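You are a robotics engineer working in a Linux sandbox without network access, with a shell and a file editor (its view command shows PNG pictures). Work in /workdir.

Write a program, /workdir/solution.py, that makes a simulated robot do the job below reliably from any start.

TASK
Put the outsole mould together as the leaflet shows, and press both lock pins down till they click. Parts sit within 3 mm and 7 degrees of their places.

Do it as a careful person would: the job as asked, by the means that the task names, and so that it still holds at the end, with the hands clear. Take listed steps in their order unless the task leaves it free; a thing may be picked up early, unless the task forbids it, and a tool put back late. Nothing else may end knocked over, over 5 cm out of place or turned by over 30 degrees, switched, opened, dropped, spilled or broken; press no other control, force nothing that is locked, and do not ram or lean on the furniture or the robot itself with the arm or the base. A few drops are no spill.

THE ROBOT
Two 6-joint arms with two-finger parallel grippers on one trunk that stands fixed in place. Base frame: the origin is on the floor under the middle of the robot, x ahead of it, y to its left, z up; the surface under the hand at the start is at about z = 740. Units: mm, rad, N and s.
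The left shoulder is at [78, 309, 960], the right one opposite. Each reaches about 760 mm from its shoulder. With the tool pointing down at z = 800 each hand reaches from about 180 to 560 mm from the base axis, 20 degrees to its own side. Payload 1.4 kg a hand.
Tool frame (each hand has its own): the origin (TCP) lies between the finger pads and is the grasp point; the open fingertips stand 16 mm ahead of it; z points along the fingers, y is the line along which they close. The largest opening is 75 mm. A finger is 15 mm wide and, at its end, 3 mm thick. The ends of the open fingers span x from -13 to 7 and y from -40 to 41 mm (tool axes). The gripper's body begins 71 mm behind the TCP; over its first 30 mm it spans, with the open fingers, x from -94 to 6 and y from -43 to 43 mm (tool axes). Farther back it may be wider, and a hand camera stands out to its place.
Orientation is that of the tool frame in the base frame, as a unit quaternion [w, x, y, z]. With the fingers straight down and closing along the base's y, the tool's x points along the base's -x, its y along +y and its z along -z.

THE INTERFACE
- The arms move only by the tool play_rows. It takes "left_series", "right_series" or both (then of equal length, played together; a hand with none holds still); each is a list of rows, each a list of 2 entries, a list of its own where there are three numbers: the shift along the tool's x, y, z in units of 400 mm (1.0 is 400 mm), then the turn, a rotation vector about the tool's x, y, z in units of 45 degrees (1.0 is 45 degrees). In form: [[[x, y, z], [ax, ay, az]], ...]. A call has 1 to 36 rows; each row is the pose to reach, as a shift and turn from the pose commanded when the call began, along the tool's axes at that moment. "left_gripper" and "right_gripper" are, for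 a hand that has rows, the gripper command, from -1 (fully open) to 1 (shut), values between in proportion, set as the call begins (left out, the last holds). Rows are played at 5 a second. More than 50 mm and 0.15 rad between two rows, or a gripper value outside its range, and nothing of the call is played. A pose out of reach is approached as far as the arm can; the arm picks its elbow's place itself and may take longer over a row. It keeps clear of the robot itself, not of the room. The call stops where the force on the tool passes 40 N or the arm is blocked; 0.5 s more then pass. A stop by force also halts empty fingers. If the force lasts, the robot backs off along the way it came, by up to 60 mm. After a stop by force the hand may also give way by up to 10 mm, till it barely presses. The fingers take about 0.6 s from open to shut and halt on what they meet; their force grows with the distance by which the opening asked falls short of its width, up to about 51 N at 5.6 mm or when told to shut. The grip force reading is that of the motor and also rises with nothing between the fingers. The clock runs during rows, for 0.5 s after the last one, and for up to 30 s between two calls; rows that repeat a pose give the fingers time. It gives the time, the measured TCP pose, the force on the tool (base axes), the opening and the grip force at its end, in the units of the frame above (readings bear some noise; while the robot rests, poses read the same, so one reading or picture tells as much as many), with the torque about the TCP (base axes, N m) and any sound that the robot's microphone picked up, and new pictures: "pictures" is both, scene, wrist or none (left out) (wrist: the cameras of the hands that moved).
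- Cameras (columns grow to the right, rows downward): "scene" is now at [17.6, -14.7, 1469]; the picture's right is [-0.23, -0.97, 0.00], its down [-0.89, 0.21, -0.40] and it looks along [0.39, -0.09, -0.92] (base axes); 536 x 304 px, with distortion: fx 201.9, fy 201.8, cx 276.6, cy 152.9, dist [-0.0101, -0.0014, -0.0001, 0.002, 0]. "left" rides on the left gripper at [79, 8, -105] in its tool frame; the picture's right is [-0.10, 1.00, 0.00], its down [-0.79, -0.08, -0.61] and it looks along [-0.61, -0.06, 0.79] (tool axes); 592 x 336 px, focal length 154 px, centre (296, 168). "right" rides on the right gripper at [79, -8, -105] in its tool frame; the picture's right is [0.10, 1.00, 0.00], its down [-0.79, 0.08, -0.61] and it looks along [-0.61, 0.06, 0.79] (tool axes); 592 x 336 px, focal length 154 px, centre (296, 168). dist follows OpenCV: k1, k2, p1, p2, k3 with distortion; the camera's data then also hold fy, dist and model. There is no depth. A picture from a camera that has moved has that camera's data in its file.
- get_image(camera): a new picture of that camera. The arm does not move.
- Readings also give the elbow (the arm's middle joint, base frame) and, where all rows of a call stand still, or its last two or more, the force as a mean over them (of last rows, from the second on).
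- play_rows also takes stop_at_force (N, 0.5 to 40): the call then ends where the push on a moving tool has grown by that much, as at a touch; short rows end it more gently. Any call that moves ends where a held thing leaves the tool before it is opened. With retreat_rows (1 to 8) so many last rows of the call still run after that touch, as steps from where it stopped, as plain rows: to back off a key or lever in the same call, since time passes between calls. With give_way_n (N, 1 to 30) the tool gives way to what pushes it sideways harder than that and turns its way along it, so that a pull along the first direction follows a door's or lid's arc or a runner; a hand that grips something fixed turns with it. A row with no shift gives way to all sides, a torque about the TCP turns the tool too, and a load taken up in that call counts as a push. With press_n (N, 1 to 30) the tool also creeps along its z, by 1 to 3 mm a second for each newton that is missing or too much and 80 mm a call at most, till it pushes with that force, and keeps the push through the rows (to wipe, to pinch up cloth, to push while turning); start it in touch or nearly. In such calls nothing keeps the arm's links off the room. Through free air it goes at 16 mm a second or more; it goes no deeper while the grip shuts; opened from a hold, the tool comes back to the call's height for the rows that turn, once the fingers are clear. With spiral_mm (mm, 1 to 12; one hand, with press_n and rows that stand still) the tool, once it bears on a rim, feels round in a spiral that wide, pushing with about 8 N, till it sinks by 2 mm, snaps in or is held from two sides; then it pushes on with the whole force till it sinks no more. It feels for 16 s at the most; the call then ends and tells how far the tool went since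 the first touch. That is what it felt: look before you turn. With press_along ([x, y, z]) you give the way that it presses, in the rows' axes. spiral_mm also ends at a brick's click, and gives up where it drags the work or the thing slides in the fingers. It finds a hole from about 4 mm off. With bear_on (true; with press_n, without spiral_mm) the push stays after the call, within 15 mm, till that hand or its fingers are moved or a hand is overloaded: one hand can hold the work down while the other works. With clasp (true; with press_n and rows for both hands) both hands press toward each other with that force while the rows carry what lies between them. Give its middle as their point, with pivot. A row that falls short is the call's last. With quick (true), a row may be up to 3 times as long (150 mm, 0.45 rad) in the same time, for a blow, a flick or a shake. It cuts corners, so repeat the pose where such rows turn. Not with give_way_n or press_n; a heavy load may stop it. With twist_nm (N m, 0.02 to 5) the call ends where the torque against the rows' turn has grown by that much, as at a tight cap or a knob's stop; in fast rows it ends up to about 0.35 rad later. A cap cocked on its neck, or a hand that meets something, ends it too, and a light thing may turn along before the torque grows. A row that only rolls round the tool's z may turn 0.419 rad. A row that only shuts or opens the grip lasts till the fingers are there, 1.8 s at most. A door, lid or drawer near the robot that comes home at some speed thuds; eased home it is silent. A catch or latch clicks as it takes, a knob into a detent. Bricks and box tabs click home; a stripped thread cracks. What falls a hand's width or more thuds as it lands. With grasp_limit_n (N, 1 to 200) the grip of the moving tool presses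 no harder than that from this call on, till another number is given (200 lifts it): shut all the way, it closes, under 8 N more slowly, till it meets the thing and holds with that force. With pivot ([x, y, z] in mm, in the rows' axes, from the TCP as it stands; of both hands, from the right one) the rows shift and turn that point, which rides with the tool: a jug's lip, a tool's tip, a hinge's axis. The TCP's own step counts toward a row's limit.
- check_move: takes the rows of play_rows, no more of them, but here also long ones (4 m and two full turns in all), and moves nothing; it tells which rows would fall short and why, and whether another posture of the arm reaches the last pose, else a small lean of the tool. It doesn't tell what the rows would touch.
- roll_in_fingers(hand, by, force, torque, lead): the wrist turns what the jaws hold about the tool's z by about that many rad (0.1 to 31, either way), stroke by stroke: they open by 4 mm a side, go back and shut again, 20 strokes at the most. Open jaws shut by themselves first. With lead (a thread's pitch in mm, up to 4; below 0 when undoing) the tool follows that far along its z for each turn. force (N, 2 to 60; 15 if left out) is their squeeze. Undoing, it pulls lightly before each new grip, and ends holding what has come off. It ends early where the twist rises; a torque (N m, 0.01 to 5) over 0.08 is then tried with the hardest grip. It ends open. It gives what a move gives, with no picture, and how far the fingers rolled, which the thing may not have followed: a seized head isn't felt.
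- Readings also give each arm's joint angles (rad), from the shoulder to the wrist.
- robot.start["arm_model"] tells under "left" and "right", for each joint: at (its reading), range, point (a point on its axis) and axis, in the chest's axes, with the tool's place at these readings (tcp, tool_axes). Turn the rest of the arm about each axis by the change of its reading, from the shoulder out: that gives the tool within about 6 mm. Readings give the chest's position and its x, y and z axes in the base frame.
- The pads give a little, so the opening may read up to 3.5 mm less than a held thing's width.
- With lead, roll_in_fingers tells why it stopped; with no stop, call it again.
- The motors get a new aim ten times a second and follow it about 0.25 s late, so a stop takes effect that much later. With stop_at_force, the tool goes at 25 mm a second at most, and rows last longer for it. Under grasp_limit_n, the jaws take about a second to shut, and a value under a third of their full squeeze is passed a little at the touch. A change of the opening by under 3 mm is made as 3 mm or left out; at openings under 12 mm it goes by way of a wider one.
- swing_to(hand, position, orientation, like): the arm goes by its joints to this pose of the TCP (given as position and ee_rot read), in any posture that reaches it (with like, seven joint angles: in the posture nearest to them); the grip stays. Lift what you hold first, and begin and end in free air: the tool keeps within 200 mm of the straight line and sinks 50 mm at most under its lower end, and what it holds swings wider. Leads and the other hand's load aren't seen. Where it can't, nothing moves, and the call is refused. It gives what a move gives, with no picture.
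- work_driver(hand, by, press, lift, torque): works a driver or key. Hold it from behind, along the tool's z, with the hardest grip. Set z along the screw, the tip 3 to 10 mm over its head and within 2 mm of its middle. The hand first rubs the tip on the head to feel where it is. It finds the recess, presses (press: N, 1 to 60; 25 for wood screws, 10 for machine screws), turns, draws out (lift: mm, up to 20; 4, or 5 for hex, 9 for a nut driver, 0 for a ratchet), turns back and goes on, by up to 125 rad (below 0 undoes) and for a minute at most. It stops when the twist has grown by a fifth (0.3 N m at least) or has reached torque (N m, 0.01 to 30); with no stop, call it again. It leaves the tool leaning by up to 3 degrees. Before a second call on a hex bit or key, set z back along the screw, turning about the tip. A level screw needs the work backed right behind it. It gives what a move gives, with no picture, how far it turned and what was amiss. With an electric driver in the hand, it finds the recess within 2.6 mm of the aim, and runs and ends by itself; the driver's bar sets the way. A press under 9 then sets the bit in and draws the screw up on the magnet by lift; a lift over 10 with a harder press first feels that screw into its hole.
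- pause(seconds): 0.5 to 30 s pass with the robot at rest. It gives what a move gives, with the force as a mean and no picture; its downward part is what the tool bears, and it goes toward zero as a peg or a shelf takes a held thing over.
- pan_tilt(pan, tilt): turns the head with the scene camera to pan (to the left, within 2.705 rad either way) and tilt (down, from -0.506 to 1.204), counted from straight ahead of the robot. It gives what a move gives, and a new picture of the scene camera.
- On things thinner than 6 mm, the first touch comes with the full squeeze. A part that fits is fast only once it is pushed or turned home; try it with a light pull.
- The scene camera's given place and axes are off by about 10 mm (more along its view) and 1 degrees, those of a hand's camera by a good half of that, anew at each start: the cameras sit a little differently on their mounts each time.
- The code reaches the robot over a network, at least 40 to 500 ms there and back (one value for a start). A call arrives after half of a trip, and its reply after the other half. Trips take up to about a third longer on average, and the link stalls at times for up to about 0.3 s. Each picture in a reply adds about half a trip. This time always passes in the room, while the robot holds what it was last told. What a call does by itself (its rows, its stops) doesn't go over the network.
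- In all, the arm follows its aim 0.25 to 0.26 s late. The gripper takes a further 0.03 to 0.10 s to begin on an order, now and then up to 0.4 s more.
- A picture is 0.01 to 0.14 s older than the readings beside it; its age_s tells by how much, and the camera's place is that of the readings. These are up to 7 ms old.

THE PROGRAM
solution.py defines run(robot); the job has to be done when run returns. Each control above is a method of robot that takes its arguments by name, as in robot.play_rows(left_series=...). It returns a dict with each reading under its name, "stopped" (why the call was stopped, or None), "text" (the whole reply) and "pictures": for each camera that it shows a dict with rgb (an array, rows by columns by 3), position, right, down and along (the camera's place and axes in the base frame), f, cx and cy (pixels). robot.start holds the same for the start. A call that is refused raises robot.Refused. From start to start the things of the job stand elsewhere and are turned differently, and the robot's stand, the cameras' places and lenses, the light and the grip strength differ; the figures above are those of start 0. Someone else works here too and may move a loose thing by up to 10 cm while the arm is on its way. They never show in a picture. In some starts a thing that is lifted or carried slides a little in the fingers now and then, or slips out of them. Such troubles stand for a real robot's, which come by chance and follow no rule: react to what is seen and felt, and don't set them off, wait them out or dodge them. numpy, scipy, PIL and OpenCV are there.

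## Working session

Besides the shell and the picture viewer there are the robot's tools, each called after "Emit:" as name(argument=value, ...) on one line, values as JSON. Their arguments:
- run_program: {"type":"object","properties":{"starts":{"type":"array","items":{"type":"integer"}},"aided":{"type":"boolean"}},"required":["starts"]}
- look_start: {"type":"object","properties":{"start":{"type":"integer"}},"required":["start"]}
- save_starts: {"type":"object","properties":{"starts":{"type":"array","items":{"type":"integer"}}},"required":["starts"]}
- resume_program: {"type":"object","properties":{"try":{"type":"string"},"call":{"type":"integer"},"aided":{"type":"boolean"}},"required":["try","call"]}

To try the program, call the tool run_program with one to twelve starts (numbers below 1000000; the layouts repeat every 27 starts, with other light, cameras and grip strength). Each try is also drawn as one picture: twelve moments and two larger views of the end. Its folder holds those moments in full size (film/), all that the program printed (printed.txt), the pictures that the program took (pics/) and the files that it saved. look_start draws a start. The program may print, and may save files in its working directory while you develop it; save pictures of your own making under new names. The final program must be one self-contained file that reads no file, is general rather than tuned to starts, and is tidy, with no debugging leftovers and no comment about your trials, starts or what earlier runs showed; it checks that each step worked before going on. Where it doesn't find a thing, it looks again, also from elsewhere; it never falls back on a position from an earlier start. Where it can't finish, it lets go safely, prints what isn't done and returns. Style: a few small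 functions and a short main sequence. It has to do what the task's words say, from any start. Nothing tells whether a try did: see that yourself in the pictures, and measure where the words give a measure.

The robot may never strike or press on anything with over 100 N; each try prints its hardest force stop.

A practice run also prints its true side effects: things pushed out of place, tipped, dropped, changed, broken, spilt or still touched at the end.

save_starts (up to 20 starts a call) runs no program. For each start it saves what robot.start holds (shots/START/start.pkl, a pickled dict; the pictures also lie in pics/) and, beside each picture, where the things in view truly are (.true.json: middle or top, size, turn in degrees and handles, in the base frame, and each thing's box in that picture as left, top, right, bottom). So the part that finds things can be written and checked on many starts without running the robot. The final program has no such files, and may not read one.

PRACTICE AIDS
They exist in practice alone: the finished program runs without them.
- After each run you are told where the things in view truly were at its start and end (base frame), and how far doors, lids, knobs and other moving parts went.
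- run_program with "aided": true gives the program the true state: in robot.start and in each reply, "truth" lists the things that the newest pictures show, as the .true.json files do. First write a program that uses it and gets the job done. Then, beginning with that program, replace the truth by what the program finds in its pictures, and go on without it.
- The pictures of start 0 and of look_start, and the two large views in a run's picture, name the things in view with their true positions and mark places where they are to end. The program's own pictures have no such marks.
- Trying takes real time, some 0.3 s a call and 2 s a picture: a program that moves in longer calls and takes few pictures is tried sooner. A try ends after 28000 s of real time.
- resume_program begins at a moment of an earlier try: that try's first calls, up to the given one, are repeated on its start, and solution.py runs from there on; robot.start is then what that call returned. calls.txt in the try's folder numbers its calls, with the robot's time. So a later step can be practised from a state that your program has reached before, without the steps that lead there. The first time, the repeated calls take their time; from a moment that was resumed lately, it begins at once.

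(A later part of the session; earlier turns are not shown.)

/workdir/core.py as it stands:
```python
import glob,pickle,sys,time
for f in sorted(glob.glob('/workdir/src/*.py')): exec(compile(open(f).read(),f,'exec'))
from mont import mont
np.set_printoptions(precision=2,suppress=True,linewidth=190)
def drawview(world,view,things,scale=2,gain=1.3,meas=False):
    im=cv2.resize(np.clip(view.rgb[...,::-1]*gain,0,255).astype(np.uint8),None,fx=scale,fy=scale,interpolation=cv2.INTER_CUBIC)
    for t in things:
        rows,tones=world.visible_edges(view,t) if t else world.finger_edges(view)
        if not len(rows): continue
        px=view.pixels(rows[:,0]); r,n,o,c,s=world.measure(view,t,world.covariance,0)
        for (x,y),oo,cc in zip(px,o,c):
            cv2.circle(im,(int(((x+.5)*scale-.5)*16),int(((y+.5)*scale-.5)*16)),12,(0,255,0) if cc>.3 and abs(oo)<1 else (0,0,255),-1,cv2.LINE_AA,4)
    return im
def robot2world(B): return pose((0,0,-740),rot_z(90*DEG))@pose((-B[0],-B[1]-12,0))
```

```bash
cd /workdir && cat src/60_cell.py src/90_main.py
```

```text
# ---------------------------------------------------------------- looking and finding

LOOSE = {'green': ['heel', 'arch', 'ball', 'toe'], 'pale': ['frame', 'lid'], 'brown': ['stocked rack', 'filler'],
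         'yellow': ['stamp', 'bush'], 'red': ['lock pin'], 'copper': ['vent'], 'steel': ['guide pin']}
SURVEY = [(-300, -80), (-400, -170), (-380, 100), (-200, 110), (-100, -170),
          (220, -140), (380, -50), (280, 110), (70, 68), (-70, 68)]
ON_TABLE = np.array([3, 3, 0.2, 0.003, 0.003, 0.08])
IN_RACK = np.array([2, 2, 0.5, 0.01, 0.01, 0])
ABOUT = np.array([1, 1, 1, 1.5 * DEG, 1.5 * DEG, 1 * DEG])
ON_A_PART = np.array([3, 3, 2.5, 0.12, 0.12, 0.08])


def looking(point, distance, yaw, pitch):
    """The tool's pose and the camera's place for a look at a point just beyond the fingers."""
    axes = hand_axes(yaw, pitch)
    eye = point - axes @ (-0.29, 0, 0.956) * distance
    return pose(eye - axes @ (79, 0, -105), axes), eye


class Cell(World):
    """The robot at the table: it travels, looks and finds the parts."""

    def __init__(self, robot):
        super().__init__([Arm(robot, 'right'), Arm(robot, 'left')])
        self.arm, self.watchers, self.eyes, self.leads = self.arms[0], [], [], []
        self.missing = [*LOOSE['green'], *LOOSE['pale'], *LOOSE['brown'], 'stamp', 'lock pin', 'lock pin']
        self.fallen, self.suspects = set(), set()
        self.add('next workplace', pose((-645, 0, 0)), np.zeros(6))

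    def named(self, name):
        return [thing for thing in self.things if thing.name == name]

    def standing(self, but=None):
        return [thing for thing in self.things if not thing.holder and thing is not but]

    def obstacles(self, arm):
        load = arm.other.load
        return self.standing() + ([Thing(load.name, load.where())] if load else [])

    def path_clearance(self, arm, path, width):
        tools = [arm.root() @ chain(angles + arm.bias(arm.angles))[0] for angles in path]
        needed = min(15, arm.gap(arm.angles) - 5)
        least = min(hand_clearance(tools, {width, arm.width}, self.obstacles(arm)),
                    *(tool[2, 3] - 50 for tool in tools), *(arm.gap(angles) - needed for angles in path))
        if arm.load:
            points = np.array([moved(tool @ arm.load.pose, arm.load.corners[::3]) for tool in tools])
            least = min(least, clearance(points, np.array(3), self.standing()))
        return least

    def travel(self, arm, tool, width=None):
        """Takes a hand to a pose, after the other hand has made room."""
        self.park(arm.other)
        self.arm, self.watchers = arm, []
        self.route(arm, tool, width)

    def route(self, arm, tool, width=None):
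        """Goes up, across and down to a pose, no higher than is needed to keep clear of everything."""
        start, routes = arm.tool(), []
        for height, pull in itertools.product((0, 20, 45, 75, 110, 150), (0, 0.3, 0.7)):
            level = max(start[2, 3], tool[2, 3]) + height
            above = [raised(end, level - end[2, 3]) for end in (start, tool)]
            first, last = (arm.nearest(end) for end in above)
            middle = (first + last) / 2
            middle[1:4] += pull * (arm.rest - middle)[1:4]
            path = [first] + arm.sweep(first, middle, 12) + arm.sweep(middle, last, 12)
            routes.append((self.path_clearance(arm, path, width or arm.width), above, first, middle, last))
            if routes[-1][0] > 22:
                break
        room, above, first, middle, last = max(routes, key=lambda route: route[0] - route[1][0][2, 3] / 50)
        if room < 0:
            raise Trouble(f'the {arm.name} hand has no free way')
        arm.follow([*arm.line(start, above[0], 20), first, *arm.sweep(first, middle), *arm.sweep(middle, last), last,
                    last, *arm.line(above[1], tool, 12)], width)

    def park(self, arm):
        if norm(arm.angles - arm.rest) > 0.1:
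            self.route(arm, arm.tool(arm.rest))

    def picture(self, arm):
        reply = arm.play([arm.aim], pictures='wrist')
        self.age(arm)
        return View(arm, reply['pictures'][arm.name])

    def look(self, arm, view=None):
        """Takes a picture and fits to it all that is known and near."""
        view = view or self.picture(arm)
        things = [thing for thing in self.things if thing.prisms[0].tone
                  and norm(thing.where()[:3, 3] - view.camera[:3, 3]) < 300 + 2 * thing.extent[0]]
        view.shares = dict.fromkeys(self.things, -1)
        if things:
            shares, kept = self.observe(view, things, least=0.62)
            if not kept:
                self.doubt((arm, 'wobble'), 3 * ARM_ERRORS['wobble'])
                shares, _ = self.observe(view, things)
            view.shares.update(zip(things, shares))
        for thing, share in view.shares.items():
            if share > 0.5:
                self.suspects.discard(thing)
            elif 0 <= share < 0.15:
                self.suspects.add(thing)
        return view

    def reconsider(self, view, thing, where):
        """Takes a thing to stand at another pose if that fits the picture better."""
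        before = thing.pose, self.covariance.copy()
        thing.pose = where
        self.doubt(thing, ABOUT, afresh=True)
        (share,), kept = self.observe(view, [thing], least=max(view.shares[thing] + 0.1, 0.3))
        if kept:
            view.shares[thing] = share
        else:
            thing.pose, self.covariance = before

    def look_at(self, point, distance, arms=None):
        """Looks at a point from the best place near this distance, and not from where it did lately."""
        point, options = np.array(point, float), []
        for arm in arms or self.arms:
            for turn, pitch, farther in itertools.product((0, -25, 25, -55, 55), range(-30, 51, 10), (0, 40, 100, 180)):
                tool, eye = looking(point, distance + farther, arm.bearing(point) + turn * DEG, pitch * DEG)
                again = sum(max(0.8 - norm(unit(eye - point) - unit(before - point)), 0)
                            for before, aim in self.eyes[-12:] if norm(point - aim) < 30)
                cost = farther / 50 + ((pitch + 10) / 35) ** 2 + (arm is not self.arm) + 6 * again
                options.append((cost + arm.strain(tool), arm, tool, eye))
        round_it = point + np.array([(0, 0, 0), (22, 0, -6), (-22, 0, -6), (0, 22, -6), (0, -22, -6)])
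        others = [thing for thing in self.standing() if clearance(point[None] * (1, 1, 0) + 15 * UP, np.zeros(1), [thing]) > 0]
        options = [(cost + hidden(round_it, eye, others) @ (6, 1, 1, 1, 1), arm, tool, eye)
                   for cost, arm, tool, eye in sorted(options, key=lambda option: option[0])[:120] if cost < np.inf]
        for _, arm, tool, eye in sorted(options, key=lambda option: option[0]):
            if hand_clearance([tool], {OPEN}, self.standing()) > 12:
                self.eyes.append((eye, point))
                self.travel(arm, tool, OPEN)
                return self.look(arm)
        raise Trouble('no hand can look there')

    def watch(self, arm):
        """Sends the other hand to look at this one's load from the side, until one of them travels."""
        watcher, point, options = arm.other, arm.load.where()[:3, 3], []
        if self.watchers:
            return
        for distance, turn, pitch in itertools.product(range(230, 351, 30), range(-40, 41, 10), range(20, 61, 10)):
            tool = looking(point, distance, watcher.bearing(point) + turn * DEG, pitch * DEG)[0]
            cost = watcher.strain(tool) + 12 * (tool[:3, 1] @ arm.tool()[:3, 1]) ** 2 - 6 * tool[2, 2] + distance / 15
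            if cost < np.inf:
                room = min(hand_clearance([tool], {0}, self.obstacles(watcher)), watcher.gap(watcher.solve(tool)) - 10)
                options.append((cost + max(32 - room, 0), tool))
        for _, tool in sorted(options, key=lambda option: option[0])[:3]:
            with contextlib.suppress(Trouble):
                self.route(watcher, tool, 0)
                self.watchers = [watcher]
                return
        self.park(watcher)

    def find_mould(self, arm):
        """Finds the fixed base and learns the arm's errors from a few views of it."""
        for aside in (0, 60, -60):
            self.travel(arm, pose((-40 * arm.side + aside, -100, 240), hand_axes((90 - 15 * arm.side) * DEG, 15 * DEG)))
            view = self.picture(arm)
            if self.find_fingers(view) > 0.5 and self.find_base(view):
                break
        else:
            raise Trouble(f'the {arm.name} camera does not find the base')
        views = []
        for x, y, z, yaw, pitch in ((20, -100, 190, 15, 40), (100, -70, 150, -15, 20), (110, -130, 130, 55, 25),
                                    (40, -110, 120, 0, 30)):
            tool = pose((-arm.side * x, y, z), hand_axes((90 - arm.side * yaw) * DEG, pitch * DEG))
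            if arm.strain(tool) < np.inf:
                self.travel(arm, tool)
                views.append(self.picture(arm))
                self.observe(views[-1], [self.base, None])
        return views

    def find_leaflet(self, views):
        turns = np.arange(-24, 25) * DEG
        score, foot = views[0].search('leaflet foot', pose((0, 160, 0)), (0, 160), 160, turns, [self.base], views[1:])[0]
        if score < 0.1:
            raise Trouble('the leaflet is not to be seen')
        self.add('leaflet', foot @ pose(axes=rot_x(75 * DEG)), np.zeros(6))

    def get_ready(self):
        """Finds the mould with each hand, what stands in the way, and the parts."""
        right, left = self.arms
        views = self.find_mould(right)
        self.add('robot', right.root() @ inverse(right.shoulder), np.zeros(6))
        self.find_leaflet(views + self.find_mould(left))
        self.survey(self.missing)

    def recognise(self, view, names, spot, radius):
        """The name and pose of the part that fits best near the spot, if any does."""
        fits = [(1.05, None, None)]
        for name in set(names):
            for rest in rests(name) if name in self.fallen or name in RACK_SEATS else rests(name)[:1]:
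                turns = [0] if name in ROUND and abs(rest[2, 2]) > 0.5 else np.arange(0, 360, 5) * DEG
                matches = view.search(name, pose(spot) @ rest, spot, radius, turns, self.standing())
                for _ in range(4):
                    if matches and matches[0][0] > 0.15:
                        score, where = matches[0]
                        thing = self.add(name, where, ON_A_PART if spot[2] else ON_TABLE)
                        fits.append((min(0.25 + score / 2, 0.65) + self.observe(view, [thing], least=2)[0][0], name, where))
                        self.remove(thing)
                        matches = [match for match in matches if norm(twist_between(where, match[1])[3:]) > 0.6]
        return max(fits, key=lambda fit: fit[0])[1:]

    def forget(self, thing):
        """Counts a part as missing, to be looked for first where it was."""
        self.note(moved(thing.where(), thing.middle)[:2], [thing.name], 300 if thing.extent[0] > 100 else 160)
        self.missing.append(thing.name)
        self.remove(thing)

    def note(self, spot, names, distance):
        self.leads.append({'spot': spot, 'names': names, 'distance': distance, 'looks': 0})

    def rack_places(self, name):
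        depth = 20 if name == 'guide pin' else 7
        return [self.named('rack')[0].pose @ pose((x, 0, RACK_TOP - depth)) for x in RACK_SEATS.get(name, ())]

    def stock_rack(self, view, where):
        """Expects the small parts in the rack's seats; the rack counts as found only if the bush is seen there."""
        things = [self.add('rack', where, ON_TABLE)]
        self.observe(view, things)
        things += [self.add(name, place, IN_RACK) for name in RACK_SEATS for place in self.rack_places(name)]
        if self.observe(view, self.named('bush'))[0][0] < 0.45:
            self.missing.append('stocked rack')
            for thing in things:
                self.remove(thing)

    def ground(self, view, spot):
        """The point on top of a thing, or on the table, on which a part lies that appears at this spot."""
        for height in range(LID_TOP, 0, -1):
            point = np.c_[view.shadow(np.array([(*spot, 8)]), height + 8), height]
            if clearance(point - 0.5 * UP, np.zeros(1), self.standing()) < 0:
                return point[0]
        return np.r_[spot, 0]

    def follow_blobs(self, view, aim):
        """Recognises the missing things that are near enough in this view, and notes the rest for a closer look."""
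        for tone, kinds in LOOSE.items():
            blobs = view.blobs(tone, self.standing()) if set(kinds) & set(self.missing) else []
            for area, spot in sorted(blobs, key=lambda blob: -blob[0]):
                names = [name for name in kinds if (name in self.missing or tone == 'green')
                         and 0.25 < area / cv2.contourArea(np.float32(SHAPES[name][0].outline)) < 12]
                if clearance(np.array([(*spot, 9)]), np.array(8), self.standing()) < 0:
                    names = [name for name in names if name in self.fallen]
                if not set(names) & set(self.missing):
                    continue
                large = area > 2500 and tone != 'green'
                ground = self.ground(view, spot) if set(names) & self.fallen else np.r_[spot, 0]
                spot = ground[:2]
                near = norm(ground - view.camera[:3, 3]) < (380 if large else 230) or norm(spot - aim) < 25
                name, where = self.recognise(view, names, ground, 60 if large else 16) if near else (None, None)
                if name in self.missing:
                    self.missing.remove(name)
                    if name == 'stocked rack':
                        self.stock_rack(view, where)
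                    else:
                        self.observe(view, [self.add(name, where, ON_A_PART if ground[2] else ON_TABLE)])
                if (not name or name in self.missing) and all(norm(spot - lead['spot']) > 25 for lead in self.leads):
                    self.note(spot, names, 300 if large else 160)

    def survey(self, wanted):
        """Looks over the table until none of the wanted parts is missing; tells whether that came about."""
        spots = list(SURVEY)
        for _ in range(50):
            if not set(wanted) & set(self.missing):
                break
            leads = [lead for lead in self.leads if lead['looks'] < (2 if spots else 3) and set(lead['names']) & set(self.missing) & set(wanted)
                     and (lead['distance'] > 200 or self.named('rack'))
                     and all(norm(lead['spot'] - moved(thing.pose, thing.middle)[:2]) > 20 for thing in self.standing())]
            if leads:
                lead = min(leads, key=lambda lead: 1000 * lead['looks'] + norm(lead['spot'] - self.arm.tool()[:2, 3]))
                lead['looks'] += 1
                spot, distance = lead['spot'], lead['distance']
            elif spots:
                spot, distance = np.array(spots.pop(0)), 280
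            else:
                break
            try:
                self.follow_blobs(self.look_at((*spot, 12), distance), spot)
            except Trouble:
                continue
        self.leads = []
        return not set(wanted) & set(self.missing)


# ---------------------------------------------------------------- the job

LOCKS = [seat for seat in SEATS if seat.name == 'lock pin']


def assemble(cell):
    cell.get_ready()
    for seat in SEATS:
        cell.fit(seat)
    cell.mend()
    for seat in LOCKS:
        cell.lock(seat)
    cell.mend()


def run(robot):
    cell = Fitter(robot)
    try:
        assemble(cell)
    except Trouble as trouble:
        unfitted = [seat.name for seat in SEATS if seat not in cell.fitted]
        print(f'Not finished, as {trouble}. Not in place: {", ".join(unfitted) or "nothing"}. '
              f'Lock pins not pressed home: {len(LOCKS) - len(cell.locked)}.')
        with contextlib.suppress(Trouble):
            cell.recover()
    with contextlib.suppress(Trouble):
        cell.park(cell.arm)
```

```bash
cd /workdir && cat src/30_vision.py src/50_arm.py
```

```text
# ---------------------------------------------------------------- pictures

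FINGER_RIDGE = np.array([(6.9, 3.05, 14), (7, 7.4, -11), (7.3, 23.7, -50)])
FINGER_BACK = np.array([(-12.8, 0.92, 13), (-42.6, 0.92, -34)])
FINGER_END = np.array([(6.9, 0.9, 16.1), (6.9, 1.8, 16.1)])
FINGER_OUTLINE = np.array([*FINGER_END, *FINGER_RIDGE, (9, 24, -72), (-55, 0, -56), *FINGER_BACK[::-1]])
BODY_FRONT = np.array([(7, -52, -56), (7, 52, -56), (25, 62, -95), (25, -62, -95)])
BODY = np.array(list(itertools.product((-94, 25), (-52, 52), (-62, -160))))
GREYS = ('pale', 'paper', 'steel')
TABLE_FRONT, TABLE_END = -240, 488


def finger_points(points, width, side):
    return (np.asarray(points, float) + (0, width / 2, 0)) * (1, side, 1)


def ramp(values, low, high):
    return np.clip((values - low) / (high - low), 0, 1).astype(np.float32)


def sampled(image, pixels):
    pixels = np.float32(pixels)
    return cv2.remap(image, pixels[..., 0], pixels[..., 1], cv2.INTER_CUBIC, borderMode=cv2.BORDER_REPLICATE)


def hidden(points, eye, things):
    """Which of the points one of the things hides from the eye."""
    covered, rays = np.zeros(len(points), bool), unit(points - eye)
    for thing in things:
        back = inverse(thing.where())
        near = norm(np.cross(rays, moved(thing.where(), thing.middle) - eye), axis=1) < norm(thing.extent)
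        for prism in thing.prisms if near.any() else ():
            covered[near] |= prism.hides(moved(back, points[near]), moved(back, eye))
    return covered


class View:
    """A picture from a hand's camera, with its colours judged against the table's."""

    def __init__(self, arm, picture):
        self.arm, self.focal = arm, picture['f']
        self.centre = np.array([picture['cx'], picture['cy']]) - 0.5
        self.rgb = cv2.GaussianBlur(np.float32(picture['rgb']), (0, 0), 0.6)
        self.size = np.array(self.rgb.shape[1::-1])
        self.place()
        logs = np.log(self.rgb + 6)
        colour = np.dstack([logs[..., 0] - logs[..., 1], logs[..., 1] - logs[..., 2], logs[..., 1]])
        warm, yellow, light = np.moveaxis(colour - self.table_colour(colour), -1, 0)
        lit = ramp(light, -2.0, -1.4)
        self.tones = {
            'green': ramp(-warm, 0.15, 0.45),
            'pale': ramp(-yellow - warm, 0.08, 0.25) * ramp(warm, -0.4, -0.25) * lit,
            'paper': ramp(-yellow - warm, 0.04, 0.12) * ramp(light, -0.5, -0.25),
            'steel': ramp(-yellow - warm, 0, 0.2) * ramp(warm, -0.4, -0.25),
            'yellow': ramp(yellow, 0.15, 0.5) * ramp(yellow - warm, 0, 0.25),
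            'brown': ramp(warm + yellow, 0.08, 0.24) * ramp(warm, 0.03, 0.1) * ramp(yellow - warm, -0.6, -0.3) * lit,
            'copper': ramp(warm, 0.25, 0.45),
            'red': ramp(warm - yellow, 0.4, 0.9),
            'dark': 1 - ramp(light, -1.3, -0.6)}

    def place(self):
        """Takes over the filter's present idea of the camera's pose."""
        self.tool, self.mount = self.arm.tool(), self.arm.mount()
        self.camera = self.tool @ self.mount
        mask = np.zeros(self.size[::-1], np.uint8)
        for arm in (self.arm, self.arm.other):
            fingers = [finger_points(FINGER_OUTLINE, arm.width, side) for side in (-1, 1)]
            for part in fingers + [BODY_FRONT if arm is self.arm else BODY]:
                corners = moved(arm.tool(), part)
                if arm is self.arm:
                    cv2.fillPoly(mask, [np.int32(np.round(self.pixels(corners)))], 1)
                elif moved(inverse(self.camera), corners)[:, 2].min() > 20:
                    cv2.fillPoly(mask, [cv2.convexHull(np.int32(np.round(self.pixels(corners))))], 1)
        self.open = cv2.dilate(mask, np.ones((5, 5), np.uint8)) == 0

    def table_colour(self, colour):
        """The commonest colour where the table should be; its hue is kept from picture to picture."""
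        rows, columns = np.mgrid[4:self.size[1]:6, 4:self.size[0]:6]
        spots = self.on_level(np.dstack([columns, rows]), 0)
        seen = colour[rows, columns][self.open[rows, columns] & (np.abs(spots[..., 0] + 80) < 450)
                                     & (np.abs(spots[..., 1] + 40) < 190)]
        hue = self.arm.table_hue
        if hue is None:
            hue = np.median(seen[seen[:, 2] > np.percentile(seen[:, 2], 40), :2], 0)
        alike = seen[norm(seen[:, :2] - hue, axis=1) < 0.08]
        if len(alike) > 150:
            self.arm.table_hue = np.median(alike[:, :2], 0)
            self.arm.table_light = np.percentile(alike[:, 2], 65)
        return np.float32([*self.arm.table_hue, self.arm.table_light])

    def pixels(self, points):
        local = moved(inverse(self.camera), points)
        return local[..., :2] / np.maximum(local[..., 2:], 1) * self.focal + self.centre

    def on_level(self, pixels, height):
        """Where the rays through the pixels meet the level plane at this height."""
        rays = np.concatenate([(pixels - self.centre) / self.focal, np.ones_like(pixels[..., :1])], -1)
        rays = rays @ self.camera[:3, :3].T
        return self.camera[:3, 3] + rays * (height - self.camera[2, 3]) / np.minimum(rays[..., 2:], -0.01)

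    def inside(self, pixels):
        return ((pixels > 3) & (pixels < self.size - 4)).all(-1)

    def shows(self, points):
        """Which points lie in the picture and are not behind the gripper."""
        pixels = self.pixels(points)
        shown = self.inside(pixels)
        shown[shown] = self.open[tuple(np.int32(np.round(pixels[shown])).T[::-1])]
        return shown

    def edge_offsets(self, pixels, normals, tone, spread):
        """How far along each normal the likeliest edge lies, and how clear it is (0 to 1).

        tone is the colour expected on the inner side, or None for an edge of any colours.
        """
        reach = min(2.5 * spread.max() + 1, 16)
        steps = np.arange(-reach - 2, reach + 2.01, 0.5)
        lines = pixels[:, None] + normals[:, None] * steps[:, None]
        colours = sampled(self.rgb, lines)
        rise = norm(colours[:, 2:] - colours[:, :-2], axis=2)
        level = (norm(colours[:, :-6], axis=2) + norm(colours[:, 6:], axis=2)) / 2 + 30
        before, here, after = rise[:, 1:-3], rise[:, 2:-2], rise[:, 3:-1]
        clear = ramp(here / level, 0.02, 0.16 if tone in ('', 'pale', 'paper', 'dark') else 0.07) * (here >= before) * (here > after)
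        if tone not in ('', 'steel'):
            tones = sampled(self.tones[tone], lines)
            clear = clear * ramp(tones[:, :-6] - tones[:, 6:], -0.05 if tone in GREYS else 0.05, 0.3)
        steps = steps[3:-3]
        best = (clear * np.sqrt(here) * np.exp(-0.5 * (steps / spread[:, None]) ** 2)).argmax(1)
        before, here, after, clear = (a[np.arange(len(best)), best] for a in (before, here, after, clear))
        fine = 0.25 * (before - after) / np.minimum(before - 2 * here + after, -1e-6)
        return steps[best] + np.clip(fine, -0.5, 0.5), clear * (np.abs(steps[best]) < 2.5 * spread + 1)

    def plan_view(self, tone, middle, radius, height, step, known):
        """A tone on a level square seen from above: 1 where it is, -1 where not, 0 where unseen or known."""
        marks = 2 * self.tones[tone] - 1
        for thing in known:
            corners = moved(thing.where(), thing.corners)
            corners = corners[moved(inverse(self.camera), corners)[:, 2] > 15]
            if len(corners) and (tone in GREYS or thing.prisms[0].tone not in GREYS):
                hull = cv2.convexHull(np.int32(np.round(self.pixels(corners))))
                cv2.fillPoly(marks, [hull], 0)
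                cv2.polylines(marks, [hull], True, 0, 4)
        offsets = np.arange(-round(radius / step), round(radius / step) + 1) * step
        points = np.stack(np.broadcast_arrays(middle[0] + offsets, middle[1] + offsets[:, None], height), -1)
        plan = sampled(marks, self.pixels(points)) * self.shows(points)
        if radius < 150:
            plan[plan < 0] *= ~hidden(points[plan < 0], self.camera[:3, 3], known)
        return plan

    def shadow(self, points, height):
        """Where the points appear in a plan view at this height."""
        eye = self.camera[:3, 3]
        return (eye + (points - eye) * (height - eye[2]) / np.minimum(points[:, 2:] - eye[2], -5))[:, :2]

    def stencil(self, prisms, where, spot, radius, step):
        """Weights that add up to 1 over a plan view about the spot in which just these prisms stand out."""
        side = 2 * round(radius / step) + 1
        mask = np.zeros((side, side), np.uint8)

        def cells(loop, z):
            flat = self.shadow(moved(where, np.c_[loop, np.full(len(loop), z)]), spot[2])
            return np.int32(np.round(((flat - spot[:2]) / step + side // 2) * 16))

        for prism in prisms:
            loops = [cells(prism.outline, prism.top)]
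            if prism.shows == 'silhouette':
                loops = [cv2.convexHull(np.vstack(loops + [cells(prism.outline, prism.bottom)]))]
            elif prism.bottom == 0:
                loops += [cells(hole, prism.top) for hole in prism.holes]
            cv2.fillPoly(mask, loops, 1, shift=4)
        brush = cv2.getStructuringElement(cv2.MORPH_ELLIPSE, (7, 7))
        outer, inner = cv2.dilate(mask, brush) - mask, mask - cv2.erode(mask, brush, iterations=2)
        return np.float32(inner / max(inner.sum(), 1) - outer / max(outer.sum(), 1)) / 2

    def search(self, name, guess, spot, radius, turns, known=(), more_views=()):
        """The best match for each turn of a guess about a spot, shifted within a radius; best first."""
        prisms = [prism for prism in SHAPES[name] if prism.tone]
        corners = moved(guess, corner_points(prisms))
        spot = np.array([*spot[:2], moved(guess, UP * prisms[0].top)[2]])
        margin = norm(self.shadow(corners, spot[2]) - spot[:2], axis=1).max() * 1.1 + 12
        step = 2.0 if margin > 120 else 1.0
        margin = round(min(margin, 250) / step) * step
        tones = {prism.tone: [like for like in prisms if like.tone == prism.tone] for prism in prisms}
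        plans = [np.mean([view.plan_view(tone, spot, radius + margin, spot[2], step, known)
                          for view in (self, *more_views)], 0) for tone in tones]
        found = []
        for turn in turns:
            where = pose(spot, rot_z(turn)) @ pose(-spot) @ guess
            scores = sum(share * cv2.matchTemplate(plan, self.stencil(alike, where, spot, margin, step), cv2.TM_CCORR)
                         for share, alike, plan in zip((1,) if len(tones) == 1 else (0.7, 0.3), tones.values(), plans))
            _, score, _, cell = cv2.minMaxLoc(scores)
            found.append((score, pose([*(np.array(cell) - len(scores) // 2) * step, 0]) @ where))
        return sorted(found, key=lambda match: -match[0])

    def blobs(self, tone, known):
        """Area and middle of the patches of a tone on the table that the known things do not explain."""
        plan = np.uint8(self.plan_view(tone, (0, 0), 500, 8, 2, known) > 0.1)
        _, _, stats, middles = cv2.connectedComponentsWithStats(plan)
        return [(4 * area, middle) for area, middle in zip(stats[1:, 4], 2 * middles[1:] - 500)
                if area > 10 and middle[0] < TABLE_END and TABLE_FRONT < middle[1] < 275
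                and norm(middle - self.camera[:2, 3]) < 430]


# ---------------------------------------------------------------- moving an arm

STICKING = np.array([4, 16, 13, 10, 7, 5]) / 1000
STIFFNESS = np.array([80, 80, 80, 10, 10, 10]) * 1000
LEVERS = np.array([450, 450, 350, 240, 170, 100])
OPEN, EMPTY = 75, 1.5
FINGERTIP = np.array([7, 0, 16])
HAND_BALLS = np.array([(0, 0, 0, 20), (-15, 0, -35, 45), (-44, 0, -90, 68), (60, 0, -105, 35), (-44, 0, -160, 55)])


class Arm(ArmModel):
    """Moves an arm in its joints' terms, leading each joint by what its friction holds back."""

    def __init__(self, robot, name):
        super().__init__(name, robot.start)
        self.robot, self.aim, self.heard, self.failures = robot, self.angles, '', []
        self.leads = np.array([-STICKING, STICKING])
        self.rest = np.array([0.6 * self.side, 0, 0.3, 1.2, 0, 0])

    def solve(self, tools):
        """The joint readings at which the tool truly has these poses."""
        angles = joint_angles(inverse(self.root()) @ tools)
        return angles - self.bias(angles if angles.ndim == 1 else self.angles)

    def bearing(self, point):
        """The heading from the shoulder to a point."""
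        return math.atan2(*(point - self.root()[:3, 3])[1::-1])

    def nearest(self, tool):
        return np.clip(self.solve(tool), JOINT_LOW + 0.03, JOINT_HIGH - 0.03)

    def strain(self, tools):
        """How awkward these poses are for the arm, or how like one that failed; infinite out of reach."""
        angles = self.solve(tools)
        room = np.minimum(angles - JOINT_LOW, JOINT_HIGH - angles)
        cost = (0.1 / np.maximum(room, 0.01)).sum(-1) + 0.7 * np.square(angles[..., 4:]).sum(-1)
        for stretched, scale in ((-0.3, 0.25), (-0.85, 0.07)):
            cost += np.square(np.maximum(stretched - angles[..., 2], 0) / scale)
        cost += sum(10 * np.exp(-np.square(angles - failure).sum(-1) / 0.15) for failure in self.failures)
        return np.where(room.min(-1) > 0.07, cost, np.inf)

    def balls(self, angles):
        """Rows of middle and radius of balls that take in the hand and the forearm."""
        tool, _, pivots = chain(angles)
        middles = np.vstack([moved(tool, HAND_BALLS[:, :3]), np.linspace(pivots[2], pivots[3], 5)])
        return np.c_[moved(self.root(), middles), np.r_[HAND_BALLS[:, 3], np.full(5, 50)]]

    def gap(self, angles):
        """The room that these joint angles leave to the other arm."""
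        mine, theirs = self.balls(angles)[:, None], self.other.balls(self.other.angles)
        return (norm((mine - theirs)[..., :3], axis=2) - (mine + theirs)[..., 3]).min()

    def play(self, aims, width=None, **options):
        """Plays rows through these joint aims."""
        aims = [aim for start, end in zip([self.aim, *aims], aims) for aim in self.sweep(start, end)]
        while len(aims) > 36:
            self.play(aims[:36], width)
            aims = aims[36:]
        start = inverse(chain(self.aim)[0])
        steps = [start @ chain(aim)[0] for aim in aims]
        options[self.name + '_series'] = [[list(step[:3, 3] / 400), list(rotation_vector(step[:3, :3]) / (45 * DEG))]
                                          for step in steps]
        if width is not None:
            options[self.name + '_gripper'] = float(np.clip(1 - 2 * width / OPEN, -1, 1))
        try:
            reply = self.robot.play_rows(**options)
        except self.robot.Refused as refusal:
            raise Trouble(f'the {self.name} arm refused a move: {refusal}') from None
        self.read(reply)
        self.heard += str(reply.get('heard', ''))
        self.aim = self.angles if reply['stopped'] else np.array(aims[-1])
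        if reply['stopped'] or 'out of reach' in reply['text']:
            self.settle_aim()
            if reply['stopped'] or np.abs(self.angles - aims[-1]).max() > 0.04:
                raise Trouble(f"the {self.name} arm fell short: {reply['stopped'] or 'out of reach'}")
        if self.load and self.width < EMPTY:
            raise Trouble(f'the {self.load.name} slipped out of the fingers')
        return reply

    def settle_aim(self):
        """Makes the pose at which the arm stands its commanded pose."""
        tool = self.shoulder @ chain(self.angles)[0]
        turn = np.roll(Rotation.from_matrix(tool[:3, :3]).as_quat(), 1)
        with contextlib.suppress(self.robot.Refused):
            reply = self.robot.swing_to(hand=self.name, position=list(tool[:3, 3]), orientation=list(turn))
            self.aim = self.angles
            self.read(reply)

    def sweep(self, start, end, step=35):
        """Joint aims that lead evenly from start to end."""
        poses = [chain(angles)[0] for angles in np.linspace(start, end, 5)]
        twists = np.array([twist_between(a, b) for a, b in zip(poses, poses[1:])])
        count = 4 * max(norm(twists[:, :3], axis=1).max() / step, norm(twists[:, 3:], axis=1).max() / 0.12)
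        return list(np.linspace(start, end, int(count) + 2)[1:])

    def line(self, start, end, step):
        """Joint aims that keep the tool on the straight line between two poses."""
        twist = twist_between(start, end)
        count = int(max(norm(twist[:3]) / step, norm(twist[3:]) / 0.07)) + 1
        return [self.nearest(nudged(start, twist * (k + 1) / count)) for k in range(count)]

    def loading(self, angles, force, point):
        """How far the aims must lead the joints for a point of the hand to exert this force."""
        push = force @ self.root()[:3, :3]
        return np.r_[push, np.cross(chain(angles)[0][:3, :3] @ point, push)] @ jacobian(angles) / STIFFNESS

    def led(self, path):
        """The aims that lead each joint along a path against its friction and the load, and the share of each lead."""
        def carrying(angles):
            return self.loading(angles, self.load.weight * UP, self.load.pose[:3, 3]) if self.load else 0

        low, high = self.leads
        share, aims = np.clip((self.aim - self.angles - carrying(self.angles) - low) / (high - low), 0, 1), []
        for last, angles in zip([self.angles, *path], path):
            share = np.clip(share + (angles - last) * LEVERS, 0, 1)
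            aims.append(angles + carrying(angles) + low + share * (high - low))
        return aims, share

    def follow(self, path, width=None):
        """Moves along a path through free air and learns the leads from what is missing at its end."""
        aims, share = self.led(path + path[-1:])
        self.play(aims, width)
        missing = path[-1] - self.angles
        if np.abs(missing).max() < 0.025:
            self.leads += 0.3 * np.clip(missing, -0.01, 0.01) * [share == 0, share == 1]
            self.leads = np.clip(self.leads, np.outer((-2, 0.1), STICKING), np.outer((-0.1, 2), STICKING))

    def glide(self, tool, step=8):
        self.follow(self.line(self.tool(), tool, step))

    def creep(self, tool, push, tolerances):
        """Brings the load to its place in a tool pose in small steps, over it first and then down; gives what is left.

        Where it is held up, it pushes harder and harder until it has reached the given push.
        """
        def way(to):
            return (to @ self.load.pose - self.load.where())[:3, 3]

        force, nearest = np.zeros(3), norm(way(tool) / tolerances)
        for _ in range(24):
            if norm(way(tool) / tolerances) < 1 or norm(force) > push:
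                break
            step = raised(tool, max(-way(tool)[2] - 2, 0))
            self.urge([(step, force, 1)] * 2)
            if norm(way(tool) / tolerances) < nearest - 0.6 / min(tolerances):
                force, nearest = force / 2, norm(way(tool) / tolerances)
            else:
                force = force + push / 5.5 * unit(way(step))
        left = way(tool)
        self.settle_aim()
        return left

    def urge(self, steps):
        """Goes through steps of (tool pose, force, rows), loading the joints so that the load or fingertip pushes thus."""
        path, loads, start, before = [], [], self.tool(), np.zeros(3)
        point = self.load.pose[:3, 3] if self.load else FINGERTIP
        for tool, force, rows in steps:
            for share in np.arange(1, rows + 1) / rows:
                path.append(self.nearest(nudged(start, twist_between(start, tool) * share)))
                loads.append(self.loading(path[-1], before + (force - before) * share, point))
            start, before = tool, force
        return self.play(list(np.add(self.led(path)[0], loads)))

    def grip(self, width):
        self.play([self.aim] * 5, width)

    def squeeze(self):
        """Shuts the fingers gently before it shuts them hard, as a blow can fling a tapering part away."""
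        self.settle_aim()
        for limit, rows in ((15, 7), (200, 3)):
            self.play([self.aim] * rows, 0, grasp_limit_n=limit)


# ---------------------------------------------------------------- keeping clear of things

@functools.lru_cache(maxsize=None)
def gripper_points(width):
    """Rows of a point on the hand, in the tool's frame, and the room that it needs."""
    points = []
    for z in (16, 13, 9, 4, -3, -11, -22, -34, -45, -56):
        back = np.interp(z, (-56, -34, 13, 16), (-55, -42.6, -12.8, -8))
        thick = np.interp(z, (-50, -11, 14), (24, 7.4, 3.1))
        room = np.interp(z, (-56, 13), (6, 1))
        for x in np.linspace(back, 7, int((7 - back) / 8) + 2):
            points += [(x, side * (width / 2 + y), z, room) for side in (-1, 1) for y in (0, thick)]
    points += [(x, y, z, 8) for x in np.linspace(-94, 6, 8) for y in np.linspace(-43, 43, 7) for z in (-71, -101)]
    points += [(x, y, -105, 24) for x in (25, 50, 79) for y in (-14, 14)]
    return np.array(points + [(-44, 0, -135, 50), (-44, 0, -175, 60)])


def clearance(points, room, things):
    """The least spare room between these points and the table or any of the things."""
    least = (points[..., 2] - room).min()
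    room = np.broadcast_to(room, points.shape[:-1])
    for thing in things:
        local = moved(inverse(thing.pose), points)
        near = (np.abs(local - thing.middle) < thing.extent + room[..., None] + 25).all(-1)
        if near.any():
            least = min(least, *((prism.distance(local[near]) - room[near]).min() for prism in thing.prisms))
    return least


def hand_clearance(tools, widths, things):
    points = np.vstack([gripper_points(round(width)) for width in widths])
    return clearance(np.array([moved(tool, points[:, :3]) for tool in tools]), points[:, 3], things)
```

```bash
cd /workdir && cat cr.py mont.py sn.py && ls runs/073_start10 | head -5 && ls runs/073_start10 | wc -l && python3 mont.py v/a.png 2 1.4 runs/073_start10/o0083.jpg runs/073_start10/o0085.jpg runs/073_start10/o0174.jpg runs/073_start10/o0176.jpg
```

```text
# cr.py run name half scale n... : crops round a thing after the look
from sn import *
run,name,half,scale=sys.argv[1],sys.argv[2],int(sys.argv[3]),int(sys.argv[4]); ims=[]; S=files(run)[1]
for n in map(int,sys.argv[5:]):
    n=min(S,key=lambda k:abs(k-n)); c,a,v=load(run,n); c.look(a,v); t=min(c.named(name),key=lambda t:norm(moved(t.where(),t.middle)-a.tool()[:3,3]))
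    v.rgb=(v.rgb/255)**.75*255/1.3
    im=crop(c,v,moved(t.where(),t.middle),[x for x in c.things if x.prisms[0].tone],half=half,scale=scale); cv2.putText(im,f'{n} {v.shares[t]:.2f}',(3,14),0,.5,(0,255,255)); ims.append(im)
k=max(1,min(len(ims),1600//ims[0].shape[1])); ims+=[ims[0]*0]*(-len(ims)%k)
cv2.imwrite('v/a.png',np.vstack([np.hstack(ims[i:i+k]) for i in range(0,len(ims),k)]))
import sys, cv2, numpy as np
def mont(files, out, cols=2, scale=1.0, crop=None, label=True):
    ims=[]
    for f in files:
        im=cv2.imread(f) if isinstance(f,str) else f
        if crop: im=im[crop[1]:crop[3],crop[0]:crop[2]]
        im=cv2.resize(im,None,fx=scale,fy=scale,interpolation=cv2.INTER_CUBIC)
        if label and isinstance(f,str): cv2.putText(im,f[-34:],(3,12),0,0.45,(0,255,255),1)
        ims.append(im)
    h=max(i.shape[0] for i in ims); w=max(i.shape[1] for i in ims)
    rows=(len(ims)+cols-1)//cols
    M=np.zeros((rows*h,cols*w,3),np.uint8)
    for k,i in enumerate(ims):
        M[k//cols*h:k//cols*h+i.shape[0],k%cols*w:k%cols*w+i.shape[1]]=i
    cv2.imwrite(out,M)
if __name__=='__main__':
    out=sys.argv[1]; cols=int(sys.argv[2]); scale=float(sys.argv[3]); a=sys.argv[4:]
    crop=None
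    if ',' in a[0]: crop=[int(x) for x in a[0].split(',')]; a=a[1:]
    mont(a,out,cols,scale,crop)
from core import *
import core,functools
class Fake:
    Refused=Exception
    def __init__(s,st): s.start=st
@functools.lru_cache(2)
def files(run): return pickle.load(open(f'/workdir/runs/{run}/log.pkl','rb')),pickle.load(open(f'/workdir/runs/{run}/snap.pkl','rb'))
def load(run,n):
    (st,L),S=files(run); S=S[n]; c=[x for x in (globals().get('Fitter'),globals().get('Cell')) if x][0](Fake(st)); A={a.name:a for a in c.arms}
    for t in list(c.things): c.remove(t)
    for name,where,h in S['things']:
        t=c.add(name,where.copy(),np.zeros(6)); t.holder=A.get(h)
        if h: A[h].load=t
    c.base=c.things[0]; c.covariance=np.float64(S['cov'])
    for h,d in S['arms'].items():
        A[h].__dict__.update({k:({kk:vv.copy() for kk,vv in v.items()} if k=='errors' else v) for k,v in d.items()}); A[h].aim=A[h].angles
    a=A[S['arm']]; c.arm=a
    return c,a,View(a,L[n-1][2]['pictures'][a.name])
def ortho(v,M,z,w,h,res):
    u,t=np.meshgrid((np.arange(int(w*res))+.5)/res-w/2,-((np.arange(int(h*res))+.5)/res-h/2))
    P=moved(M,np.stack([u,t,np.full_like(u,z)],-1)); return np.clip(sampled(v.rgb,v.pixels(P))[...,::-1]*150/np.exp(v.arm.table_light),0,255).astype(np.uint8)
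def crop(c,v,point,things,half=45,scale=6):
    im=drawview(c,v,[t for t in things if t.prisms[0].tone],scale); x,y=np.int32(v.pixels(np.array(point,float))*scale); im=np.pad(im,((half*scale,)*2,(half*scale,)*2,(0,0)))
    return im[y:y+2*half*scale,x:x+2*half*scale]
calls.txt
check.pkl
film
film.png
kin.pkl
1128
```

```bash
cd /workdir && cat dev/hook.py
```

```text
# ======== development harness
import builtins, pickle, sys, time, traceback
np.set_printoptions(precision=2, suppress=True, linewidth=200)
_out = open('out.txt', 'w')
LOG = []
import re
def dbg(*a): builtins.print(f'[{len(LOG)}]', re.sub(r'(?<=[\[ ]) +','',' '.join(map(str,a))), file=_out, flush=True)
KEYS=set()
class Tap:
    def __init__(s, robot): s._r = robot; s.start = robot.start; s.Refused = robot.Refused; s.last = robot.start
    def __getattr__(s, name):
        f = getattr(s._r, name)
        def call(**kw):
            try: o = f(**kw)
            except s.Refused as e:
                LOG.append((name, kw, {'refused': str(e)})); dbg('REFUSED', name, e); raise
            LOG.append((name, kw, o)); s.last = o
            if o.get('stopped'): dbg('STOPPED', o['stopped'][:150])
            for line in o['text'].split('\n'):
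                if name!='check_move' and re.search('heard|reach',line): dbg('SOUND',line[:150])
            return o
        return call
NAMES={'heel tread plate':'heel','arch tread plate':'arch','ball tread plate':'ball','toe tread plate':'toe','size stamp':'stamp','heel filler':'filler','mould frame':'frame','mould lid':'lid','guide pin':'guide pin','air vent':'vent','pouring bush':'bush','lock pin':'lock pin'}
TAP=[]
def all_truth():
    for o in [TAP[0].start]+[l[2] for l in LOG]:
        t=o.get('truth') or []
        yield from (t['things'] if isinstance(t,dict) else t)
BASE=[]
def base_centre():
    if BASE: return BASE[0]
    for t in all_truth():
        if t['name']=='pouring bush': return np.array([t['centre'][0]+104,t['centre'][1]-324.7,740])
def truth_of(thing):
    B=base_centre(); m=moved(thing.where(),thing.middle)
    if B is None: return ''
    t=TAP[0].last.get('truth') or []
    c=[(rot_z(90*DEG)@(t['centre']-B),t) for t in (t['things'] if isinstance(t,dict) else t) if NAMES.get(t['name'])==thing.name]
    if not c: return ''
    p,t=min(c,key=lambda x:norm(x[0]-m)); return f"true err {np.round(m-p,1)} yaw {t['yaw']+90:.0f} tilt {t['tilt']}"
def show(thing):
    w=thing.where(); return f"{thing.name} {np.round(w[:3,3],1)} yaw {heading(w)/DEG:.1f} up {np.round(w[:2,2]/DEG,1)} {truth_of(thing)}"
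def drawview(world,view,things,scale=2,gain=1.2):
    im=cv2.resize(np.clip(view.rgb[...,::-1]*gain,0,255).astype(np.uint8),None,fx=scale,fy=scale,interpolation=cv2.INTER_CUBIC)
    for t in things:
        rows,tones=world.visible_edges(view,t) if t.prisms[0].tone else ([],0)
        if t.name=='leaflet':
            for x,y in view.pixels(moved(t.pose,t.corners[len(t.corners)//2:])): cv2.circle(im,(int(x*scale),int(y*scale)),1,(255,0,0),-1)
        if not len(rows): continue
        px=view.pixels(rows[:,0]); r,n,o,c,s=world.measure(view,t,world.covariance,0)
        for (x,y),oo,cc in zip(px,o,c):
            cv2.circle(im,(int(((x+.5)*scale-.5)*16),int(((y+.5)*scale-.5)*16)),12,(0,255,0) if cc>.3 and abs(oo)<1 else (0,0,255),-1,cv2.LINE_AA,4)
    return im
def wrap(cls,name):
    def deco(f):
        old=getattr(cls,name); setattr(cls,name,lambda s,*a,**k:f(old,s,*a,**k))
    return deco
@wrap(Cell,'look')
def _(old,s,arm,*a,**k):
    E={k:x.copy() for k,x in arm.errors.items()}; v=old(s,arm,*a,**k); E,arm.errors=arm.errors,E; T=arm.tool(); arm.errors=E; e=twist_between(T,arm.tool())
    dbg('look',arm.name[0],np.round(arm.tool()[:3,3]),'inn',np.round(e[:3],1),' '.join(f'{t.name[:3]}{g*100:.0f}' for t,g in v.shares.items() if g>=0),f'q3 {arm.angles[2]:.1f} |',rel(arm) if arm.load else rel(arm.other) if arm.other.load else '')
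    cv2.imwrite(f'o{len(LOG):04d}.jpg',drawview(s,v,s.things)); return v
@wrap(Cell,'recognise')
def _(old,s,view,names,spot,radius,*x):
    o2=s.observe; R=[]
    def obs(v,th,*a,**k): g=o2(v,th,*a,**k); R.append(f'{th[0].name}@{heading(th[0].pose)/DEG:.0f}:{g[0][0]:.2f}'); return g
    s.observe=obs
    try: n,w=old(s,view,names,spot,radius,*x)
    finally: del s.observe
    dbg('  recognise',np.round(spot),' '.join(sorted(R,key=lambda r:-float(r.split(':')[1]))[:3]),'->',n and show(Thing(n,w))); return n,w
SNAP={}
@wrap(Cell,'picture')
def _(old,s,arm):
    v=old(s,arm)
    SNAP[len(LOG)]=dict(arm=arm.name,cov=np.float32(s.covariance),things=[(t.name,t.pose.copy(),t.holder and t.holder.name) for t in s.things],
        arms={a.name:dict(errors={k:e.copy() for k,e in a.errors.items()},angles=a.angles,direction=a.direction,width=a.width,table_hue=a.table_hue,table_light=getattr(a,'table_light',None)) for a in s.arms})
    return v
_init=Trouble.__init__
def _tinit(s,*a): _init(s,*a); dbg('TROUBLE',*a)
Trouble.__init__=_tinit
def rel(arm):
    t=arm.load
    return f"{t.name} {np.round(t.where()[:3,3],1)} up {np.round(t.where()[:2,2]/DEG,1)} yaw {heading(t.where())/DEG:.1f} {truth_of(t).split(' yaw')[0][5:]}" if t else f"T {np.round(arm.tool()[:3,3],1)}"
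WATCH=[]
def watch():
    t=TAP[0].last.get('truth') or []; B=base_centre(); out=''
    for x in (t['things'] if isinstance(t,dict) else t) if WATCH else ():
        n=NAMES.get(x['name']); p=rot_z(90*DEG)@(x['centre']-B)
        if n in('vent','guide pin','lock pin') and p[2]>30 and abs(p[1])<40 and p[0]*WATCH[0]>0 and abs(p[0])<150:
            out+=f"{n[0].upper()}({p[0]:.0f},{p[1]:.0f},{p[2]-30*(n=='lock pin'):.0f})t{x['tilt']}"+(f"y{x['yaw']:.0f} " if n=='vent' else ' ')
    return out
def force(arm): return np.round(rot_z(90*DEG)@TAP[0].last[arm.name+'_wrist_force'],1)
@wrap(Arm,'glide')
def _(old,s,tool,*a,**k):
    r=old(s,tool,*a,**k); e=twist_between(tool,s.tool()); dbg('  glide err',np.round(e[:3],1),np.round(e[3:]/DEG,1),'F',force(s),rel(s)); return r
@wrap(Arm,'grip')
def _(old,s,w,**k):
    T=s.tool(); r=old(s,w,**k); dbg('  grip',round(w,1),'moved',np.round(s.tool()[:3,3]-T[:3,3],1),'w',s.width,rel(s),'leads',np.int32(s.leads.ravel()*1000)); return r
@wrap(Arm,'squeeze')
def _(old,s):
    T=s.tool(); old(s); dbg('  grip 0 moved',np.round(s.tool()[:3,3]-T[:3,3],1),'w',s.width,rel(s))
CHUNK=[0]
@wrap(Arm,'urge')
def _(old,s,steps,*a,**k):
    if CHUNK[0]:
        def play(aims,**kk):
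            del s.play
            for i in range(0,len(aims),CHUNK[0]):
                r=s.play(aims[i:i+CHUNK[0]],**kk); dbg('     .',i+CHUNK[0],'F',force(s),rel(s))
            return r
        s.play=play
    r=old(s,steps,*a,**k)
    if QUIET[0]: QUIET.append('%.1f,%.1f,%.0f'%(*(s.load.where()-steps[-1][0]@s.load.pose)[:2,3],s.load.where()[2,3])+(f'F{norm(steps[-1][1]):.1f}' if norm(steps[-1][1])>.5 else '')); return r
    e=twist_between(steps[-1][0],s.tool()); dbg('  urge  lag',np.round(e[:3],1),np.round(e[3:]/DEG,1),'F',force(s),rel(s),watch()); return r
KIN=[]
@wrap(Arm,'read')
def _(old,s,r):
    old(s,r); KIN.append((len(LOG),s.name,getattr(s,'aim',s.angles).copy(),s.angles.copy(),np.r_[r[s.name+'_wrist_force'],r[s.name+'_torque']],r.get(s.name+'_mean force'),r['t']))
def pitch_of(T): return round(math.atan2(-T[2,0],-T[2,2])/DEG)
def desc(h): return '-' if not h else f'{h.arm.name[0]} c{h.cost:.1f} w{h.width:.0f} p{pitch_of(h.start@h.grip)}/{pitch_of(h.goal@h.grip)} y{heading(-h.start@h.grip)/DEG:.0f}/{heading(-h.goal@h.grip)/DEG:.0f}'
def state(s):
    return dict(v2=1,cov=s.covariance.copy(),things=[(t.name,t.pose.copy(),t.holder and t.holder.name) for t in s.things],arm=s.arm.name,missing=list(s.missing),fallen=set(s.fallen),origin=s.origin,base=base_centre(),
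      locked=[SEATS.index(k) for k in s.locked],fitted=[(SEATS.index(k),s.things.index(t)) for k,t in s.fitted.items()],
      arms={a.name:{k:v for k,v in pickle.loads(pickle.dumps({k:v for k,v in a.__dict__.items() if k not in('robot','load','other')})).items()} for a in s.arms})
def restore(robot,S):
    c=Fitter(robot); A={a.name:a for a in c.arms}
    for t in list(c.things): c.remove(t)
    for name,where,h in S['things']:
        t=c.add(name,where.copy(),np.zeros(6)); t.holder=A.get(h)
        if h: A[h].load=t
    c.locked={SEATS[i] for i in S.get('locked',())}; c.origin=S.get('origin')
    c.base=c.things[0]; c.covariance=S['cov']; c.arm=A[S['arm']]; c.missing=S['missing']; c.fallen=S.get('fallen',set()); BASE.extend([S['base']] if S.get('base') is not None else []); c.fitted={SEATS[i if 'v2' in S else {10:11,11:12,12:10}.get(i,i)]:c.things[j] for i,j in S['fitted']}
    for h,d in S['arms'].items(): A[h].__dict__.update(d)
    if not c.named('robot'): c.add('robot',c.arms[0].root()@inverse(c.arms[0].shoulder),np.zeros(6))
    return c
CHECK={}
@wrap(Fitter,'fit')
def _(old,s,seat):
    CHECK[SEATS.index(seat)]=(len(LOG),state(s)); dbg('=====',SEATS.index(seat),seat.name,'t',TAP[0].last['t']); old(s,seat); dbg('===== done',show(s.fitted[seat]))
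@wrap(Fitter,'plan')
def _(old,s,thing,seat):
    t0=time.time(); h=old(s,thing,seat)
    if not h: dbg('== no plan',show(thing)); return h
    dbg('== plan',show(thing),'|',desc(h),f'o{h.opening:.0f} tilt{(h.start@h.grip)[2,1]:.2f}','->',h.seat and h.seat.name,np.round(h.goal[:3,3]),f'{time.time()-t0:.1f}s'); return h
@wrap(Fitter,'feel_in')
def _(old,s,arm,seat,goal,way,lean,aside,w):
    dbg('== feel',seat.name,np.round(way[:2],1),round(lean/DEG),aside,'goal',np.round(s.place_of(seat)[:3,3],1)); old(s,arm,seat,goal,way,lean,aside,w)
@wrap(Fitter,'sink')
def _(old,s,*a):
    r=old(s,*a); dbg('== sunk',r,np.round(a[0].load.where()[:3,3]-a[2][:3,3],1),truth_of(a[0].load)); return r
@wrap(Fitter,'check_load')
def _(old,s,arm,*a):
    p=arm.load.pose.copy(); old(s,arm,*a); e=twist_between(p,arm.load.pose)
    if norm(e[:3])>1.5 or norm(e[3:])>2*DEG: dbg('== slid',np.round(e[:3],1),np.round(e[3:]/DEG,1),rel(arm))
@wrap(Fitter,'drag')
def _(old,s,thing):
    CHECK['drag',len(LOG)]=(len(LOG),state(s)); dbg('== drag',show(thing)); old(s,thing); dbg('== dragged',show(thing))
@wrap(Fitter,'recover')
def _(old,s):
    dbg('== recover',s.arm.width); old(s)
@wrap(Fitter,'press')
def _(old,s,pin):
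    CHECK['press',len(s.locked)]=(len(LOG),state(s)); WATCH[:]=[pin.pose[0,3]]; dbg('== press',show(pin)); r=old(s,pin); dbg('== pressed',r,show(pin),watch()); WATCH[:]=[]; return r
@wrap(Fitter,'is_seated')
def _(old,s,thing,seat):
    r=old(s,thing,seat); dbg('== seated',r,show(thing)); return r
real_run=run
@wrap(Fitter,'steer')
def _(old,s,arm,*a):
    old(s,arm,*a); dbg('== steered',rel(arm),watch())
@wrap(Fitter,'thread')
def _(old,s,arm,seat,stance):
    WATCH[:]=[seat.place[0]]; CHECK['thread',SEATS.index(seat)]=(len(LOG),state(s)); dbg('== thread')
    try: old(s,arm,seat,stance); dbg('== caught',rel(arm),watch())
    finally: WATCH[:]=[]
QUIET=[0]
@wrap(Arm,'creep')
def _(old,s,tool,push,tol):
    n=len(LOG); QUIET[:]=[1]
    try: r=old(s,tool,push,tol)
    finally: trace=QUIET[1:]; QUIET[:]=[0]
    dbg('  creep',len(LOG)-n,np.round(-r,1),rel(s),watch(),' '.join(trace)); return r
@wrap(Fitter,'watch')
def _(old,s,arm):
    old(s,arm); dbg('== watch',[(np.round(w.tool()[:3,3]),round(w.gap(w.angles)),round(norm((w.tool()@w.mount())[:3,3]-arm.load.where()[:3,3])),round(math.acos(abs(w.tool()[:3,1]@arm.tool()[:3,1]))/DEG),pitch_of(w.tool())) for w in s.watchers])
@wrap(Fitter,'mend')
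def _(old,s):
    CHECK['mend',len(s.locked)]=(len(LOG),state(s)); dbg('===== mend'); old(s)
def run(robot):
    tap = Tap(robot)
    TAP.append(tap)
    try: main(tap)
    except Exception:
        dbg(traceback.format_exc()[-700:]); builtins.print(traceback.format_exc()[-150:])
    finally: pickle.dump((dict(robot.start), LOG), open('log.pkl', 'wb')); pickle.dump(SNAP,open('snap.pkl','wb')); pickle.dump(KIN,open('kin.pkl','wb')); pickle.dump(CHECK,open('check.pkl','wb'))
```

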